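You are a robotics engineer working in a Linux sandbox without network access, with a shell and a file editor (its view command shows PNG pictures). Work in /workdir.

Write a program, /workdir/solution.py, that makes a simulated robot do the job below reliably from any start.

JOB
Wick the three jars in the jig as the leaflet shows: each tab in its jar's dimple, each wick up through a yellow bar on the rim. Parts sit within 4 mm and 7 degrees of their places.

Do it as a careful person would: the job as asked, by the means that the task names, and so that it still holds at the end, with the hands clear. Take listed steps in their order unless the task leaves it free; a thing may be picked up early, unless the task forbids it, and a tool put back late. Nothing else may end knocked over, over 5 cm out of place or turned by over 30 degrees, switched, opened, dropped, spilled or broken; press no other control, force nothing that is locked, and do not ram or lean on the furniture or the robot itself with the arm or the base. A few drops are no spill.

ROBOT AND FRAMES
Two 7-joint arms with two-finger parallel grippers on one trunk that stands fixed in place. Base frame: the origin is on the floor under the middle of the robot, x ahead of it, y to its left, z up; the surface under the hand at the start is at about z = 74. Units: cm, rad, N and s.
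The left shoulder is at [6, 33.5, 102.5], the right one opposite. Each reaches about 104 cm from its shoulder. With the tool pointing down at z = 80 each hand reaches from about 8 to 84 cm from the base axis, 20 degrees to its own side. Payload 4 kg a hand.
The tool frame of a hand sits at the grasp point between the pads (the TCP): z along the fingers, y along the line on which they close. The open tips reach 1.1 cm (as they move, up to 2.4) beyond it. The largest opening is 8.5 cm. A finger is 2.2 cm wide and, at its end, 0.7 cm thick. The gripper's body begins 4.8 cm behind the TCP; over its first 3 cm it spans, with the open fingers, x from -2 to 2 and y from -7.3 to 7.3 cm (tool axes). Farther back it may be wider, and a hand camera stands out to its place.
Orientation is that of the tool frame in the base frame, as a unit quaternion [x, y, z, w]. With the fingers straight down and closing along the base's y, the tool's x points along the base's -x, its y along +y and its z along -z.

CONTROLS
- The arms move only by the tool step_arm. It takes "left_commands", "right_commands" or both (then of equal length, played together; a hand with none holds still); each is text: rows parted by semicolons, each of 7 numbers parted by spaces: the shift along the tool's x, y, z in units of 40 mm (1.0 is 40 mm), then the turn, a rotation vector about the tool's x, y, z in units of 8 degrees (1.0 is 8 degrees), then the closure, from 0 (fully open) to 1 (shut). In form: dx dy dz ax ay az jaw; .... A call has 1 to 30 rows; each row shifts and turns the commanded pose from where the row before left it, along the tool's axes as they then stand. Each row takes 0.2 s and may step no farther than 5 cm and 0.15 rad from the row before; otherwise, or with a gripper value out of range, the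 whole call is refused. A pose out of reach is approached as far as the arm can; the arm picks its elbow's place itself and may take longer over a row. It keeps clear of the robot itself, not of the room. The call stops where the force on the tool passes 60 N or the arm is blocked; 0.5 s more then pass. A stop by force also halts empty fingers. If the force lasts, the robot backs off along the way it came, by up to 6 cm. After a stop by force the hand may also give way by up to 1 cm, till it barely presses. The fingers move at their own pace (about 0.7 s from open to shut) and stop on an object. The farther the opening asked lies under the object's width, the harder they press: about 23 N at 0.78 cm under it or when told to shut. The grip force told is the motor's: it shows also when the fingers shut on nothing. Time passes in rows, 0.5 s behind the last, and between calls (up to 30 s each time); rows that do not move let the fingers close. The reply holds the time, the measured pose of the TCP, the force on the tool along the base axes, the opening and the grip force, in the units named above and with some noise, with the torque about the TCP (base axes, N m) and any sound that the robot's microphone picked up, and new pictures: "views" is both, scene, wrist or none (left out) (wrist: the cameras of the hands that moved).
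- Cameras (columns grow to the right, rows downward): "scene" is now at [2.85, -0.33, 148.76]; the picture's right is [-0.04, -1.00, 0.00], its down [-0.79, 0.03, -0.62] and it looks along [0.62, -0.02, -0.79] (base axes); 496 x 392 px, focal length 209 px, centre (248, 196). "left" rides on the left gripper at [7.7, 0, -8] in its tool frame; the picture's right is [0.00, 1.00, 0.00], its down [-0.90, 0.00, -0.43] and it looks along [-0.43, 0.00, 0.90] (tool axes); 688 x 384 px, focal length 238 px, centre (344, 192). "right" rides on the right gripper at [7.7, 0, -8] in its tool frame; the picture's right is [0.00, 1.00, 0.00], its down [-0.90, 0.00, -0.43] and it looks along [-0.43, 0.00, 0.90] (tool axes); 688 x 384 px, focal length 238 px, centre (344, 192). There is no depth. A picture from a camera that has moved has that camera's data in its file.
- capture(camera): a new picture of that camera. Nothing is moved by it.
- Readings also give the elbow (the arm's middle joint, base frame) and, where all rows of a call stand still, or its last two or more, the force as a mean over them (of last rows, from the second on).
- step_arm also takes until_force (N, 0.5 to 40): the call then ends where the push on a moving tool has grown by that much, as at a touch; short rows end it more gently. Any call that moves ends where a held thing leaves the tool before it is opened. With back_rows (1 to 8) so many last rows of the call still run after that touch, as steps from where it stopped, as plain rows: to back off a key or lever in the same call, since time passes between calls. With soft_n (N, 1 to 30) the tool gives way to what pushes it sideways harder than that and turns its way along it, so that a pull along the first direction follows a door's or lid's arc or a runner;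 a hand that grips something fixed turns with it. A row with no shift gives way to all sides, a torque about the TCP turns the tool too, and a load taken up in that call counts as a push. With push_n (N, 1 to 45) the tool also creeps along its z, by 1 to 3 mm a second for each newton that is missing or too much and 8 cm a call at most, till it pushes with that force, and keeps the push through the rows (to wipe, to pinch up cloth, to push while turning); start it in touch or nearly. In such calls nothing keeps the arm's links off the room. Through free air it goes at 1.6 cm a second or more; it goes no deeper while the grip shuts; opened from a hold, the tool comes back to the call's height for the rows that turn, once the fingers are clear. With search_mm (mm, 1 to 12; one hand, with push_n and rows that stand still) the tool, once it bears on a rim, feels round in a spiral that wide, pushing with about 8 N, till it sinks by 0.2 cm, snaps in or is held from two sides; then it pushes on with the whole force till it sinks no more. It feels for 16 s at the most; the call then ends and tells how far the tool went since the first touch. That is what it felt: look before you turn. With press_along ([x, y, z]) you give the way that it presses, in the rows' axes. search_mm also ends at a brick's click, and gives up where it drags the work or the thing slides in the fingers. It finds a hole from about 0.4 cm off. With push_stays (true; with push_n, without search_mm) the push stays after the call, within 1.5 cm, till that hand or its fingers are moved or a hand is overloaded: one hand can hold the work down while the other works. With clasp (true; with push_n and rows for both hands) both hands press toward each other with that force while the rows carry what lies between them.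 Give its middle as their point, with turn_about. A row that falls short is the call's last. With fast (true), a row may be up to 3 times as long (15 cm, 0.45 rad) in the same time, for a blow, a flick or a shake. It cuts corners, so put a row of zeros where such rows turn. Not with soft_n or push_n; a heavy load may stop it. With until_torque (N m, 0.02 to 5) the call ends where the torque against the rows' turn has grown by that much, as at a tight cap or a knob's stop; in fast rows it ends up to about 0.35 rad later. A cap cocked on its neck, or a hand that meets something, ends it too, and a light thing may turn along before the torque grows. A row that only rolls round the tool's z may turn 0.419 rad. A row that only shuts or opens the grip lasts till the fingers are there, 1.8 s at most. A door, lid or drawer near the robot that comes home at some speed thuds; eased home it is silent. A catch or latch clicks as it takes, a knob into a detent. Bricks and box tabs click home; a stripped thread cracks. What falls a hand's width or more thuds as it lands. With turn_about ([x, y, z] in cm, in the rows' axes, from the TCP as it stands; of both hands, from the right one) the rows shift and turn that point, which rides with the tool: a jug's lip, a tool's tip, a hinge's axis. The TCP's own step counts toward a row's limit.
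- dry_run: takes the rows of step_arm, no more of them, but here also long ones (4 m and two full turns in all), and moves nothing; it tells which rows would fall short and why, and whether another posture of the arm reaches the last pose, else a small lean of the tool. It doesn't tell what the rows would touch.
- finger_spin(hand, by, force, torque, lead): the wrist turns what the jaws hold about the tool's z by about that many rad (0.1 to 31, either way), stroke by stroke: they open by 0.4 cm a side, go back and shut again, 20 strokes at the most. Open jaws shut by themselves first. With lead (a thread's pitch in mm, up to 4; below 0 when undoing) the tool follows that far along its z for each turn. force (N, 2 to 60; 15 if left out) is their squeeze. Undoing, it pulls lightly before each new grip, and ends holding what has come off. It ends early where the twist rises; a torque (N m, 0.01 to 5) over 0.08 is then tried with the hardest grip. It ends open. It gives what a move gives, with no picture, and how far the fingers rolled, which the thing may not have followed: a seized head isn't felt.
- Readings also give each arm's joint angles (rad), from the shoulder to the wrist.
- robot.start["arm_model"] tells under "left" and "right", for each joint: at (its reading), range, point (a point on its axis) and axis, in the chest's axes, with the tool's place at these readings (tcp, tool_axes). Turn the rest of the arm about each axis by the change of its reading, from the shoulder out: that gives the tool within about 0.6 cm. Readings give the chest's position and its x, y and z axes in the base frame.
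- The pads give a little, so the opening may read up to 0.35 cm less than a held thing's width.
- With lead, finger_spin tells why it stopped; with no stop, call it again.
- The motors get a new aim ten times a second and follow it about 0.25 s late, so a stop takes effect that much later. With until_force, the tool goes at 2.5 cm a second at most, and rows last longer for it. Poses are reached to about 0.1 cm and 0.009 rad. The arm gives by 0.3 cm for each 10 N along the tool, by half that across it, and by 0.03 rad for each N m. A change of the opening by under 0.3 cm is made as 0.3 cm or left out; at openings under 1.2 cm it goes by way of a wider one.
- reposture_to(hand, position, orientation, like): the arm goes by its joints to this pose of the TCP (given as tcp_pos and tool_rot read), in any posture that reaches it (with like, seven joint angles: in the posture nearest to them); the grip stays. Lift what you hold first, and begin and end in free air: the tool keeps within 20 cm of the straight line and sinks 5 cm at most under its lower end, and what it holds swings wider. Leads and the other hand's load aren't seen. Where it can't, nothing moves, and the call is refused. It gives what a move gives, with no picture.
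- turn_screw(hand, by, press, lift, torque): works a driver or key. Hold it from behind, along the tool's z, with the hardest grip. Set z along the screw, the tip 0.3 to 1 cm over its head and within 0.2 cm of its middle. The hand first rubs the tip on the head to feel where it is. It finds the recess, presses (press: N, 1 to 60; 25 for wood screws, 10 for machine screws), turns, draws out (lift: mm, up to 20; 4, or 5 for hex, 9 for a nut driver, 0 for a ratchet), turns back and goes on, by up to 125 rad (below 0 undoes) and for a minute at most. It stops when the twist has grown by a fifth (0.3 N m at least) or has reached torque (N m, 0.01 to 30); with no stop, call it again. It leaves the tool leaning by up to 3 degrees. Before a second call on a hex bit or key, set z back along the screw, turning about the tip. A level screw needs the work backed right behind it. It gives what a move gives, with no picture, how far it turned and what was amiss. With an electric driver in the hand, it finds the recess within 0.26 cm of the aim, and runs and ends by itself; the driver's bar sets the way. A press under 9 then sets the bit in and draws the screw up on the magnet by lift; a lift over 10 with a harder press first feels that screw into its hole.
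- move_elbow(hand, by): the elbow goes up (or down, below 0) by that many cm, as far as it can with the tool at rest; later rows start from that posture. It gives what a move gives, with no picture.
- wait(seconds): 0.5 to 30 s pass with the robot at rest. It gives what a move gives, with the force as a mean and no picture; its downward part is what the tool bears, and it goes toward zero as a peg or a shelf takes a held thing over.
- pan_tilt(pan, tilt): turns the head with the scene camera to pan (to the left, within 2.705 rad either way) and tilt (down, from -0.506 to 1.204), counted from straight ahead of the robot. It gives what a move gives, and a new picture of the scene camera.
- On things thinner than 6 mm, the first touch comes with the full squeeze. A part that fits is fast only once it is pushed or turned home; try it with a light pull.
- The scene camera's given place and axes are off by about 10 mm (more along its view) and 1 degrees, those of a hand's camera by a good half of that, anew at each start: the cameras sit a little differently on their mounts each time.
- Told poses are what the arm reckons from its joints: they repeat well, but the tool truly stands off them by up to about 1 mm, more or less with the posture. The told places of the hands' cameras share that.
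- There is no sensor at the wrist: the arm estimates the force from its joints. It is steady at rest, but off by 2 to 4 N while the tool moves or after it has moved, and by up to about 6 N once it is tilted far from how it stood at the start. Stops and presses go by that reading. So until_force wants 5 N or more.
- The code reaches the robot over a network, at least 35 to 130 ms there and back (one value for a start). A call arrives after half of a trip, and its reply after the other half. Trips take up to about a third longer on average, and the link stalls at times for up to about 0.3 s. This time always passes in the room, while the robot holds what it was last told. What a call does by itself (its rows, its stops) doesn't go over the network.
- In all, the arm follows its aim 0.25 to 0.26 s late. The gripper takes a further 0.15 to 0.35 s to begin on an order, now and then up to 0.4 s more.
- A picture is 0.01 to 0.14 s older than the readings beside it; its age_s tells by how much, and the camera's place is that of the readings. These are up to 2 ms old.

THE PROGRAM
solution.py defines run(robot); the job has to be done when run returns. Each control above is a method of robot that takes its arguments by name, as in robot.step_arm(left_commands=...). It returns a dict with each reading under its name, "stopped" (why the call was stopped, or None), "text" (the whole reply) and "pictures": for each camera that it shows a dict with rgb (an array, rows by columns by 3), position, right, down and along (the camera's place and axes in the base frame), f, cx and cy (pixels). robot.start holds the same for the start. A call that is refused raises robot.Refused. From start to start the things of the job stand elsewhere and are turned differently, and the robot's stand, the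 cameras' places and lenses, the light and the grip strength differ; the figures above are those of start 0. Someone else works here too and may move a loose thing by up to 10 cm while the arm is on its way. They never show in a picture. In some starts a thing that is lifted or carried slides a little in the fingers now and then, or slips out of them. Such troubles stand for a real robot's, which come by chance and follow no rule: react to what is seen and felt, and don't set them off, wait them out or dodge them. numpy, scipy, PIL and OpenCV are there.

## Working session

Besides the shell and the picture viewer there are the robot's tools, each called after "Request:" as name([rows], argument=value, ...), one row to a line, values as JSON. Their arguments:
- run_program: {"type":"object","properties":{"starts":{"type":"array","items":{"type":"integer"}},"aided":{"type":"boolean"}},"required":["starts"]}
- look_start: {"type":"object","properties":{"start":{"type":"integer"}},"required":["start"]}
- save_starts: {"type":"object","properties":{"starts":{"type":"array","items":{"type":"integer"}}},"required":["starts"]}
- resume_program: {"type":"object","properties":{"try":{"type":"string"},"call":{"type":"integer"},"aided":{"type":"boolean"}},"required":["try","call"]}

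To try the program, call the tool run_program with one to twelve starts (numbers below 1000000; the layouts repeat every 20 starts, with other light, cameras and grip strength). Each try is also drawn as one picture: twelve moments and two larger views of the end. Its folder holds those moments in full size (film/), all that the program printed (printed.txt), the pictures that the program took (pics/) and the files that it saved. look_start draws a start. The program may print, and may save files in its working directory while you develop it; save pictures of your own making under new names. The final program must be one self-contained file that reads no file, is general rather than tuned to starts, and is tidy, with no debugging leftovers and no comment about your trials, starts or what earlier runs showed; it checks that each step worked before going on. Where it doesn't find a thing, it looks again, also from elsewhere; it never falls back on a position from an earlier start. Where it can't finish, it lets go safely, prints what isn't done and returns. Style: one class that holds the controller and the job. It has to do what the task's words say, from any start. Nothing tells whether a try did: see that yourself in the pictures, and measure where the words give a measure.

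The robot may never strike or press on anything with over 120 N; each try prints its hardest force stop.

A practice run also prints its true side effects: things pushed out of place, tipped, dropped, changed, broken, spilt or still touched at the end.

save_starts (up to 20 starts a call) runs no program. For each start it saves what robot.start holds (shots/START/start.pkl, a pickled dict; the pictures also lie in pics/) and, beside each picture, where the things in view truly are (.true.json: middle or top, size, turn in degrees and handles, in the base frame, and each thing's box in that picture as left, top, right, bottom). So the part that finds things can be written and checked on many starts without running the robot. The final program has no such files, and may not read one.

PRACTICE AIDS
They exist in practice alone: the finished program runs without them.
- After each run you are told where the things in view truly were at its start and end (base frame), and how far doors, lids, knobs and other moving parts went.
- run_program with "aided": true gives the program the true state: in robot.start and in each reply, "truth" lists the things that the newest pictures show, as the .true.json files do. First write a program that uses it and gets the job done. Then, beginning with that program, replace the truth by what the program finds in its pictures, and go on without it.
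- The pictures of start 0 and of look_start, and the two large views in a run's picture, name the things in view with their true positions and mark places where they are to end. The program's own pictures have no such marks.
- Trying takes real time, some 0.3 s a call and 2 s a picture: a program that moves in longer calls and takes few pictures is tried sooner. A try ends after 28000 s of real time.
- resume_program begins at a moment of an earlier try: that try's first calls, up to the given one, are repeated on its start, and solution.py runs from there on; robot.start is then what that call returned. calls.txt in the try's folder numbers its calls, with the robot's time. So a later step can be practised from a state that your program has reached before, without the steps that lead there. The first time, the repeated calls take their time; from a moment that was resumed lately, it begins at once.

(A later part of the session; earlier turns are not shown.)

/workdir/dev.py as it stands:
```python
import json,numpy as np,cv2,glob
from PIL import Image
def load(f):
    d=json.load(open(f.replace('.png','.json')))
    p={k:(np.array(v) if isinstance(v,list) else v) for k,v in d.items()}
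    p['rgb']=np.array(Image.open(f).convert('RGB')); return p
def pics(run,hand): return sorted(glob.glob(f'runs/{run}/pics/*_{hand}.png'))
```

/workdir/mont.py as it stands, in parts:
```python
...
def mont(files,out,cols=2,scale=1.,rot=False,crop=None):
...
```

Request:
run_program(starts=[1,2,3,4,9,11], aided=true)

```text
start 1: the program ran to its end; ended at 328 s after 215 calls; force stops 0; side effects: none; picture: runs/007_start1/film.png
truly, at the start (base frame, cm): jar jig middle [62.2, -9.3, 75.3], turned -36.0 degrees; candle jar middle [59.5, 17.1, 77.3], turned -94.0 degrees; tabbed wick middle [68.3, -30.0, 78.7], turned -90.0 degrees; centring bar middle [46.9, -28.1, 74.7], turned 67.0 degrees; candle jar middle [57.9, 25.5, 77.3], turned -50.0 degrees; tabbed wick middle [68.3, -37.0, 78.7], turned -90.0 degrees; centring bar middle [58.8, -37.0, 75.1], turned 3.0 degrees; candle jar middle [69.0, 22.0, 77.3], turned -94.0 degrees; tabbed wick middle [68.3, -44.0, 78.7], turned -90.0 degrees; centring bar middle [58.8, -43.5, 75.1], turned 7.0 degrees; wick tray middle [62.8, -37.0, 74.6], turned -90.0 degrees; jar tray middle [64.1, 22.8, 74.6], turned -94.0 degrees; wicking leaflet middle [90.7, -7.4, 87.3], turned -89.0 degrees
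truly, at the end (base frame, cm): jar jig middle [62.2, -9.3, 75.3], turned -36.0 degrees; candle jar middle [69.1, -14.2, 78.1], turned -70.0 degrees; centring bar middle [69.1, -14.3, 81.3], turned 54.0 degrees; candle jar middle [55.4, -4.3, 78.1], turned -86.0 degrees; centring bar middle [62.2, -9.3, 81.3], turned 54.0 degrees; candle jar middle [62.3, -9.3, 78.1], turned -130.0 degrees; tabbed wick middle [55.3, -4.2, 80.1], turned -66.0 degrees; centring bar middle [55.3, -4.3, 81.3], turned 54.0 degrees; wick tray middle [62.8, -37.0, 74.6], turned -90.0 degrees; jar tray middle [64.1, 22.8, 74.6], turned -94.0 degrees
jar 66.0 [59.5 17.1 74.4] None [ 25. -60.   0.] [1.   2.08 1.48]
    down [ 0.07 -0.03  0.06]
    at [-0.08  0.1   0.  ] 0
jar 92.2 [69.  22.  74.4] None [25.  0.  0.] [1.   3.31 1.48]
    down [ 0.01 -0.05  0.01]
    at [ 0.  -0.1  0. ] 0
jar 119.8 [57.9 25.5 74.4] None [25.  0.  0.] [1.   2.98 1.48]
    down [ 0.08 -0.01  0.02]
    at [-0.02  0.    0.  ] 0
wick 149.7 [ 68.3 -30.   74.4] None [ 25. -60.   0.] [1.   4.81 3.6 ]
    down [0.01 0.01 0.01]
    at [-0.08  0.1   0.  ] 0
wick 178.6 [ 68.3 -37.   74.4] None [ 25. -60.   0.] [1.   4.67 3.69]
    down [-0.02 -0.   -0.02]
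    at [0. 0. 0.] 0
wick 206.1 [ 68.3 -44.   74.4] None [ 25. -60.   0.] [1.   4.67 4.94]
    down [-0.01  0.05 -0.03]
    at [-0.02  0.    0.  ] 0
bar 235.2 [ 46.9 -28.1  74. ] ends [ 15. -23.   0.] [0.75 2.17 4.03]
    down [ 0.01 -0.01 -0.04]
    at [ 0.02 -0.    0.  ] 0
bar 265.8 [ 58.8 -37.   74.4] ends [ 25. -87.   0.] [1.   0.73 3.21]
    down [0.01 0.03 0.04]
    at [0. 0. 0.] 0
bar 293.5 [ 58.8 -43.5  74.4] ends [ 25. -83.   0.] [1.   0.73 4.53]
    down [-0.04  0.02  0.  ]
    at [-0.02  0.    0.  ] 0

start 2: the program ran to its end; ended at 371 s after 215 calls; force stops 0; side effects: none; picture: runs/007_start2/film.png
truly, at the start (base frame, cm): jar jig middle [65.0, 0.8, 75.3], turned 37.0 degrees; candle jar middle [41.7, 23.9, 76.9], turned -15.0 degrees; tabbed wick middle [68.3, -25.0, 78.7], turned -90.0 degrees; centring bar middle [60.0, -22.1, 75.1], turned 1.0 degrees; candle jar middle [62.6, 36.3, 77.3], turned 146.0 degrees; tabbed wick middle [68.3, -32.0, 78.7], turned -90.0 degrees; centring bar middle [58.8, -32.0, 75.1], turned 3.0 degrees; candle jar middle [67.8, 27.5, 77.3], turned -90.0 degrees; tabbed wick middle [68.3, -39.0, 78.7], turned -90.0 degrees; centring bar middle [47.8, -32.7, 74.7], turned -91.0 degrees; jar tray middle [62.8, 28.0, 74.6], turned -90.0 degrees; wick tray middle [62.8, -32.0, 74.6], turned -90.0 degrees; wicking leaflet middle [90.2, -2.1, 87.3], turned -89.0 degrees
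truly, at the end (base frame, cm): jar jig middle [65.0, 0.8, 75.3], turned 37.0 degrees; candle jar middle [65.1, 0.8, 78.1], turned -67.0 degrees; tabbed wick middle [71.8, 5.9, 80.1], turned -53.0 degrees; centring bar middle [71.8, 6.0, 81.3], turned 127.0 degrees; candle jar middle [58.3, -4.3, 78.1], turned 93.0 degrees; tabbed wick middle [65.1, 0.7, 80.1], turned -53.0 degrees; centring bar middle [65.1, 0.8, 81.3], turned -53.0 degrees; candle jar middle [71.8, 5.9, 78.1], turned -113.0 degrees; tabbed wick middle [58.3, -4.3, 80.1], turned -53.0 degrees; centring bar middle [58.2, -4.3, 81.3], turned -53.0 degrees; wick tray middle [62.8, -32.0, 74.6], turned -90.0 degrees; jar tray middle [62.8, 28.0, 74.6], turned -90.0 degrees
jar 68.6 [67.8 27.5 74.4] None [25. 60.  0.] [1.   2.11 1.48]
    down [-0.06 -0.03 -0.01]
    at [-0.09 -0.02  0.  ] 0
jar 100.6 [41.7 23.9 74. ] None [25. 90.  0.] [1.   4.9  1.48]
    down [-0.02 -0.08  0.03]
    at [0. 0. 0.] 0
jar 130.0 [62.6 36.3 74.4] None [25. 90.  0.] [0.82 2.4  1.48]
    down [-0.05 -0.08  0.03]
    at [-0.01  0.02  0.  ] 0
wick 166.1 [ 68.3 -25.   74.4] None [25.  0.  0.] [1.   2.93 3.67]
    down [-0.01  0.02 -0.02]
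    at [ 0.01 -0.12  0.  ] 0
wick 196.4 [ 68.3 -32.   74.4] None [25.  0.  0.] [1.   2.93 3.67]
    down [-0.01 -0.01  0.  ]
    at [ 0.  -0.1  0. ] 0
wick 226.0 [ 68.3 -39.   74.4] None [25.  0.  0.] [1.   5.   4.82]
    down [0.05 0.05 0.02]
    at [0.09 0.02 0.  ] 0
bar 257.4 [ 60.  -22.1  74.4] ends [ 25. -89.   0.] [1.   0.72 3.25]
    SLID over 283.4 [-0.18  0.15  0.01] [71.7, 5.7, 86.2] tilt 0 yaw 127.0 gap 7.41
    SLID close 285.3 [-0.13  0.25 -0.01] [71.8, 5.9, 85.9] tilt 0 yaw 127.0 gap 7.41
    down [ 0.01  0.07 -0.  ]
    at [0.01 0.08 0.  ] 0
bar 296.2 [ 58.8 -32.   74.4] ends [25. 93.  0.] [1.   0.77 3.11]
    down [ 0.   -0.   -0.05]
    at [0.1 0.  0. ] 0
bar 330.5 [ 47.8 -32.7  74. ] sides [ 25. -91. -90.] [1.   1.03 2.98]
    down [-0.01 -0.1  -0.  ]
    at [-0.01  0.02  0.  ] 0

start 3: the program ran to its end; ended at 349 s after 215 calls; force stops 0; side effects: none; picture: runs/007_start3/film.png
truly, at the start (base frame, cm): jar jig middle [63.7, 2.8, 75.3], turned -131.0 degrees; candle jar middle [58.7, 26.9, 77.3], turned -99.0 degrees; tabbed wick middle [68.7, -19.8, 78.7], turned -94.0 degrees; centring bar middle [59.2, -19.7, 75.1], turned -9.0 degrees; candle jar middle [57.8, 41.8, 77.3], turned -159.0 degrees; tabbed wick middle [68.3, -26.8, 78.7], turned -94.0 degrees; centring bar middle [58.8, -26.1, 75.1], turned -1.0 degrees; candle jar middle [68.7, 30.9, 77.3], turned -99.0 degrees; tabbed wick middle [67.8, -33.7, 78.7], turned -94.0 degrees; centring bar middle [57.5, -33.5, 75.1], turned 45.0 degrees; wick tray middle [62.8, -26.4, 74.6], turned -94.0 degrees; jar tray middle [63.8, 32.2, 74.6], turned -99.0 degrees
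truly, at the end (base frame, cm): jar jig middle [63.7, 2.8, 75.3], turned -131.0 degrees; candle jar middle [69.3, 9.3, 78.1], turned -140.0 degrees; tabbed wick middle [69.3, 9.2, 80.1], turned -75.0 degrees; centring bar middle [69.4, 9.2, 81.3], turned -41.0 degrees; candle jar middle [58.1, -3.6, 78.1], turned 140.0 degrees; tabbed wick middle [63.8, 2.7, 80.1], turned -76.0 degrees; centring bar middle [63.7, 2.7, 81.3], turned -41.0 degrees; candle jar middle [63.7, 2.8, 78.1], turned -141.0 degrees; tabbed wick middle [58.1, -3.6, 80.1], turned -45.0 degrees; centring bar middle [58.1, -3.6, 81.3], turned 139.0 degrees; wick tray middle [62.8, -26.4, 74.6], turned -94.0 degrees; jar tray middle [63.8, 32.2, 74.6], turned -99.0 degrees
jar 67.7 [58.7 26.9 74.4] None [25. 90.  0.] [1.   2.21 1.48]
    down [ 0.02 -0.03  0.04]
    at [0.02 0.08 0.  ] 0
jar 100.4 [68.7 30.9 74.4] None [25. 90.  0.] [1.   1.77 1.48]
    down [ 0.07 -0.07  0.04]
    at [0. 0. 0.] 0
jar 127.0 [57.8 41.8 74.4] None [ 25.  90. -20.] [1.   1.7  1.48]
    down [ 0.02 -0.06  0.07]
    at [-0.02  0.02  0.  ] 0
wick 160.8 [ 68.7 -19.8  74.4] None [25. 30.  0.] [1.   1.9  3.67]
    down [ 0.1   0.01 -0.01]
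    at [ 0.02 -0.02  0.  ] 0
wick 189.3 [ 68.3 -26.8  74.4] None [25. 30.  0.] [1.   1.79 3.67]
    down [-0.04 -0.01 -0.06]
    at [ 0.  -0.1  0. ] 0
wick 217.5 [ 67.8 -33.7  74.4] None [25.  0.  0.] [1.   5.   4.89]
    down [-0.02  0.    0.  ]
    at [-0.02  0.02  0.  ] 0
bar 245.8 [ 59.2 -19.7  74.4] ends [25. 81.  0.] [1.   0.73 3.27]
    down [ 0.06 -0.03  0.  ]
    at [ 0.12 -0.02  0.  ] 0
bar 277.0 [ 58.8 -26.1  74.4] ends [25. 89.  0.] [1.   0.76 3.2 ]
    down [ 0.01 -0.05  0.02]
    at [ 0.  -0.1  0. ] 0
bar 307.6 [ 57.5 -33.5  74.4] sides [  25. -135.  -90.] [1.   1.76 2.9 ]
    down [ 0.01  0.04 -0.01]
    at [-0.02  0.02  0.  ] 0

start 4: the program ran to its end; ended at 366 s after 231 calls; force stops 0; side effects: none; picture: runs/007_start4/film.png
truly, at the start (base frame, cm): jar jig middle [54.8, 11.4, 75.3], turned 8.0 degrees; candle jar middle [54.2, 26.6, 77.3], turned -86.0 degrees; tabbed wick middle [63.3, -20.0, 78.7], turned -90.0 degrees; centring bar middle [53.8, -20.5, 75.1], turned -5.0 degrees; candle jar middle [50.4, 37.3, 77.3], turned 140.0 degrees; tabbed wick middle [63.3, -27.0, 78.7], turned -90.0 degrees; centring bar middle [51.6, -26.5, 75.1], turned 151.0 degrees; candle jar middle [63.1, 32.7, 77.3], turned -86.0 degrees; tabbed wick middle [63.3, -34.0, 78.7], turned -90.0 degrees; centring bar middle [53.8, -33.5, 75.1], turned 7.0 degrees; wick tray middle [57.8, -27.0, 74.6], turned -90.0 degrees; jar tray middle [58.0, 32.9, 74.6], turned -86.0 degrees; wicking leaflet middle [85.5, -2.2, 87.3], turned -89.0 degrees
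truly, at the end (base frame, cm): jar jig middle [54.8, 11.4, 75.3], turned 8.0 degrees; candle jar middle [63.3, 12.6, 78.1], turned -107.0 degrees; tabbed wick middle [63.2, 12.5, 80.1], turned -52.0 degrees; centring bar middle [63.2, 12.5, 81.3], turned 98.0 degrees; candle jar middle [46.4, 10.3, 78.1], turned 88.0 degrees; centring bar middle [54.8, 11.3, 81.3], turned 98.0 degrees; candle jar middle [54.8, 11.4, 78.1], turned -108.0 degrees; centring bar middle [46.3, 10.2, 81.3], turned 98.0 degrees; jar tray middle [58.0, 32.9, 74.6], turned -86.0 degrees; wick tray middle [57.8, -27.0, 74.6], turned -90.0 degrees
jar 68.8 [54.2 26.6 74.4] None [25. 30.  0.] [1.   2.21 1.48]
    down [-0.03  0.02  0.05]
    at [0.08 0.12 0.  ] 0
jar 98.2 [63.1 32.7 74.4] None [25. 30.  0.] [1.   2.52 1.48]
    down [-0.02 -0.02  0.07]
    at [-0.1  0.1  0. ] 0
jar 123.2 [50.4 37.3 74.4] None [25. 60.  0.] [1.   1.7  1.48]
    down [-0.05 -0.03  0.04]
    at [-0.08  0.08  0.  ] 0
wick 154.9 [ 63.3 -20.   74.4] None [ 25. -30.   0.] [1.   3.9  3.74]
    down [-0.04  0.02  0.03]
    at [-0.02  0.02  0.  ] 0
wick 183.6 [ 63.3 -27.   74.4] None [ 25. -30.   0.] [1.   3.9  3.73]
   STOP right 202.3 stopped in row 12 (right hand): the held thing left the tool; the commanded pose is now the measured one
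    SLID over 203.2 [-3.92  6.06 10.88] [57.4, -0.7, 78.3] tilt 0 yaw -65.0 gap 0.0
    LOST ght_joint angles: [1.037, 0.628, 0.384, 1.445, 0.086, 0.77, -0.778]
right_elbow: [19.22, -11.8, 136.41]
right joints allow a turn about the tool's z of: [3.142, -4.363]
chest position: [-0.0, 0.02, 102.48]
chest axes: [[1.0, 0.0, 0.0], [0.0, 1.0, 0.0], [0.0, 0.0, 1.0]]
head pan, tilt: [0.026, 0.866]
     [([63.2, 12.6, 80.1], 0, [75.8, 84.4]), ([57.4, -0.7, 78.3], 0, [74.0, 82.6]), ([63.3, -34.0, 78.7], 0, [74.4, 83.0])]
wick 206.8 [57.4 -0.7 74. ] None [25.  0.  0.] [1.   4.64 3.73]
    down [-0.   -0.01  0.04]
    at [0.1 0.  0. ] 0
wick 232.4 [ 63.3 -34.   74.4] None [ 25. -60.   0.] [1.   4.67 4.89]
    down [-0.02  0.01  0.  ]
    at [-0.08 -0.02  0.  ] 0
bar 262.0 [ 53.8 -20.5  74.4] ends [ 25. -95.   0.] [1.   0.83 3.09]
    down [-0.05  0.11  0.13]
    at [-0.02 -0.08  0.  ] 0
bar 292.5 [ 51.6 -26.5  74.4] sides [ 25. 151.  90.] [1.   1.83 2.97]
    down [ 0.02 -0.04  0.12]
    at [ 0.  -0.1  0. ] 0
bar 328.6 [ 53.8 -33.5  74.4] ends [  15.   97. -180.] [1.   0.91 4.12]
    down [-0.07  0.04  0.05]
    at [-0.08 -0.02  0.  ] 0
   STOP right 357.3 the arm fell short

start 9: the program ran to its end; ended at 355 s after 215 calls; force stops 0; side effects: none; picture: runs/007_start9/film.png
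truly, at the start (base frame, cm): jar jig middle [61.0, 0.4, 75.3], turned 9.0 degrees; candle jar middle [57.6, 32.5, 77.3], turned -31.0 degrees; tabbed wick middle [68.3, -15.0, 78.7], turned -90.0 degrees; centring bar middle [57.6, -17.0, 75.1], turned 5.0 degrees; candle jar middle [60.8, 42.2, 77.3], turned -157.0 degrees; tabbed wick middle [68.3, -22.0, 78.7], turned -90.0 degrees; centring bar middle [58.8, -22.0, 75.1], turned 3.0 degrees; candle jar middle [68.3, 31.2, 77.3], turned -107.0 degrees; tabbed wick middle [68.3, -29.0, 78.7], turned -90.0 degrees; centring bar middle [47.1, -22.9, 74.7], turned -55.0 degrees; wick tray middle [62.8, -22.0, 74.6], turned -90.0 degrees; jar tray middle [63.7, 33.1, 74.6], turned -107.0 degrees
truly, at the end (base frame, cm): jar jig middle [61.0, 0.4, 75.3], turned 9.0 degrees; candle jar middle [61.0, 0.5, 78.1], turned -82.0 degrees; tabbed wick middle [69.4, 1.7, 80.1], turned -80.0 degrees; centring bar middle [69.3, 1.6, 81.3], turned 99.0 degrees; candle jar middle [52.7, -0.9, 78.1], turned 152.0 degrees; tabbed wick middle [60.9, 0.5, 80.1], turned -51.0 degrees; centring bar middle [60.9, 0.5, 81.3], turned 99.0 degrees; candle jar middle [69.5, 1.7, 78.1], turned -128.0 degrees; tabbed wick middle [52.6, -0.8, 80.1], turned -26.0 degrees; centring bar middle [52.6, -0.9, 81.3], turned -81.0 degrees; jar tray middle [63.7, 33.1, 74.6], turned -107.0 degrees; wick tray middle [62.8, -22.0, 74.6], turned -90.0 degrees
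jar 69.3 [68.3 31.2 74.4] None [25. 30.  0.] [1.   2.23 1.48]
    down [0.02 0.01 0.03]
    at [ 0.1  -0.03  0.  ] 0
jar 99.5 [57.6 32.5 74.4] None [25. 60.  0.] [1.   1.7  1.48]
    down [0.04 0.   0.05]
    at [0.1 0.  0. ] 0
jar 127.2 [60.8 42.2 74.4] None [25. 60.  0.] [1.   1.7  1.48]
    down [-0.    0.02 -0.03]
    at [-0.   -0.07  0.  ] 0
wick 162.4 [ 68.3 -15.   74.4] None [25.  0.  0.] [1.   2.93 3.57]
    down [ 0.03 -0.02  0.  ]
    at [0.   0.07 0.  ] 0
wick 190.8 [ 68.3 -22.   74.4] None [ 25. -30.   0.] [1.   3.9  3.68]
    down [0.04 0.05 0.02]
    at [-0.1  0.1  0. ] 0
wick 219.2 [ 68.3 -29.   74.4] None [ 25. -30.   0.] [1.   5.   4.89]
    down [ 0.    0.01 -0.03]
    at [-0.    0.03  0.  ] 0
bar 248.4 [ 57.6 -17.   74.4] sides [25.  5. 90.] [0.58 1.2  2.9 ]
    SLID over 268.2 [-0.    0.04  0.24] [69.3, 1.8, 86.1] tilt 1 yaw 99.0 gap 1.6
    SLID close 270.1 [-0.01  0.13  0.25] [69.4, 1.7, 85.9] tilt 1 yaw 99.0 gap 1.6
    down [-0.03 -0.02 -0.02]
    at [-0.1  -0.13  0.  ] 0
bar 279.5 [ 58.8 -22.   74.4] ends [ 25. -87.   0.] [1.   0.73 3.19]
    down [-0.08 -0.   -0.01]
    at [-0.1  0.1  0. ] 0
bar 318.2 [ 47.1 -22.9  74. ] sides [ 25. -55. -90.] [1.   1.79 2.92]
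    down [ 0.01 -0.03  0.01]
    at [-0.    0.03  0.  ] 0

start 11: the program ran to its end; ended at 347 s after 215 calls; force stops 0; side effects: none; picture: runs/007_start11/film.png
truly, at the start (base frame, cm): jar jig middle [63.9, 11.8, 75.3], turned -162.0 degrees; candle jar middle [48.1, 33.9, 76.9], turned 123.0 degrees; tabbed wick middle [68.3, -15.0, 78.7], turned -90.0 degrees; centring bar middle [58.8, -15.5, 75.1], turned -5.0 degrees; candle jar middle [59.6, 32.9, 77.3], turned -93.0 degrees; tabbed wick middle [68.3, -22.0, 78.7], turned -90.0 degrees; centring bar middle [58.8, -22.0, 75.1], turned 3.0 degrees; candle jar middle [68.4, 37.6, 77.3], turned -93.0 degrees; tabbed wick middle [68.3, -29.0, 78.7], turned -90.0 degrees; centring bar middle [45.1, -19.9, 74.7], turned -115.0 degrees; jar tray middle [63.4, 38.3, 74.6], turned -93.0 degrees; wick tray middle [62.8, -22.0, 74.6], turned -90.0 degrees; wicking leaflet middle [89.8, 8.0, 87.3], turned -90.0 degrees
truly, at the end (base frame, cm): jar jig middle [63.9, 11.8, 75.3], turned -162.0 degrees; candle jar middle [55.9, 9.2, 78.1], turned 82.0 degrees; tabbed wick middle [72.0, 14.5, 80.1], turned -72.0 degrees; centring bar middle [71.9, 14.4, 81.3], turned 108.0 degrees; candle jar middle [72.0, 14.5, 78.1], turned -105.0 degrees; tabbed wick middle [63.9, 11.8, 80.1], turned -42.0 degrees; centring bar middle [63.9, 11.8, 81.3], turned 108.0 degrees; candle jar middle [64.0, 11.8, 78.1], turned -134.0 degrees; centring bar middle [55.9, 9.2, 81.3], turned -72.0 degrees; jar tray middle [63.4, 38.3, 74.6], turned -93.0 degrees; wick tray middle [62.8, -22.0, 74.6], turned -90.0 degrees
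jar 71.0 [59.6 32.9 74.4] None [25. 30.  0.] [1.   2.21 1.48]
    down [-0.03 -0.01  0.04]
    at [ 0.02 -0.03  0.  ] 0
jar 100.8 [68.4 37.6 74.4] None [25. 60.  0.] [1.   2.01 1.48]
    down [ 0.02 -0.02 -0.01]
    at [0. 0. 0.] 0
jar 127.9 [48.1 33.9 74. ] None [25. 60.  0.] [0.99 1.3  1.48]
    down [ 0.08 -0.08  0.08]
    at [-0.02  0.03  0.  ] 0
wick 160.6 [ 68.3 -15.   74.4] None [35.  0.  0.] [1.   3.06 3.53]
    down [ 0.06  0.06 -0.01]
    at [0.02 0.07 0.  ] 0
wick 190.1 [ 68.3 -22.   74.4] None [ 25. -30.   0.] [1.   3.9  3.67]
    down [-0.02  0.02 -0.01]
    at [0. 0. 0.] 0
wick 219.2 [ 68.3 -29.   74.4] None [ 25. -30.   0.] [1.   5.   4.98]
    down [ 0.02  0.07 -0.06]
    at [-0.02  0.03  0.  ] 0
bar 249.5 [ 58.8 -15.5  74.4] ends [ 35. -95.   0.] [1.   0.82 2.35]
    down [0.   0.09 0.03]
    at [-0.08 -0.03  0.  ] 0
bar 284.2 [ 58.8 -22.   74.4] ends [ 25. -87.   0.] [1.   0.73 3.2 ]
    down [-0.02  0.07  0.02]
    at [0. 0. 0.] 0
bar 315.3 [ 45.1 -19.9  74. ] ends [ 15. -25.   0.] [0.88 3.67 4.56]
    down [0.05 0.04 0.01]
    at [0.08 0.03 0.  ] 0
```

```bash
cd /workdir; ls runs; for d in $(ls -d runs/*| tail -6); do echo == $d; grep -E -A1 "SLID|LOST|MOVED|STOP|NO PLAN|no view|not seen" $d/printed.txt | grep -v "^--" | cut -c1-220; done
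```

```text
002_start1
003_start0
004_start0
005_start0
006_start0
007_start1
007_start11
007_start2
007_start3
007_start4
007_start9
== runs/007_start1
== runs/007_start11
== runs/007_start2
    SLID over 283.4 [-0.18  0.15  0.01] [71.7, 5.7, 86.2] tilt 0 yaw 127.0 gap 7.41
    SLID close 285.3 [-0.13  0.25 -0.01] [71.8, 5.9, 85.9] tilt 0 yaw 127.0 gap 7.41
    down [ 0.01  0.07 -0.  ]
== runs/007_start3
== runs/007_start4
   STOP right 202.3 stopped in row 12 (right hand): the held thing left the tool; the commanded pose is now the measured one
    SLID over 203.2 [-3.92  6.06 10.88] [57.4, -0.7, 78.3] tilt 0 yaw -65.0 gap 0.0
    LOST ght_joint angles: [1.037, 0.628, 0.384, 1.445, 0.086, 0.77, -0.778]
right_elbow: [19.22, -11.8, 136.41]
   STOP right 357.3 the arm fell short
== runs/007_start9
    SLID over 268.2 [-0.    0.04  0.24] [69.3, 1.8, 86.1] tilt 1 yaw 99.0 gap 1.6
    SLID close 270.1 [-0.01  0.13  0.25] [69.4, 1.7, 85.9] tilt 1 yaw 99.0 gap 1.6
    down [-0.03 -0.02 -0.02]
```

```bash
cd /workdir
ls runs/007_start1; cat >> dev.py <<'E'
import pickle
def dataset(run):
    """[(tag, hand, picture, reading)]"""
    log=pickle.load(open(f'runs/{run}/log.pkl','rb')); files={c:pics(run,c) for c in('left','right','scene')}; out=[]
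    for r in log:
        for c in r['pics']:
            f=files[c].pop(0); p=load(f); p['file']=f
            assert np.allclose(p['position'],r['pics'][c]['position'],atol=.02),f
            out.append((r['tag'],c,p,r))
    return out
E
python3 -c "
from dev import *; from mont import *
F=[]
for s in (1,2,3,4,9,11):
    D=dataset(f'007_start{s}'); S=[d[2]['file'] for d in D if d[0]=='survey']; print(len(S)); F+=[S[0],S[-5 if s%2 else -2]]
mont(F,'pics/a.png',3,.9)
"
```

```text
calls.txt
film
film.png
log.pkl
pics
printed.txt
solution.py
10
10
10
10
10
10
```

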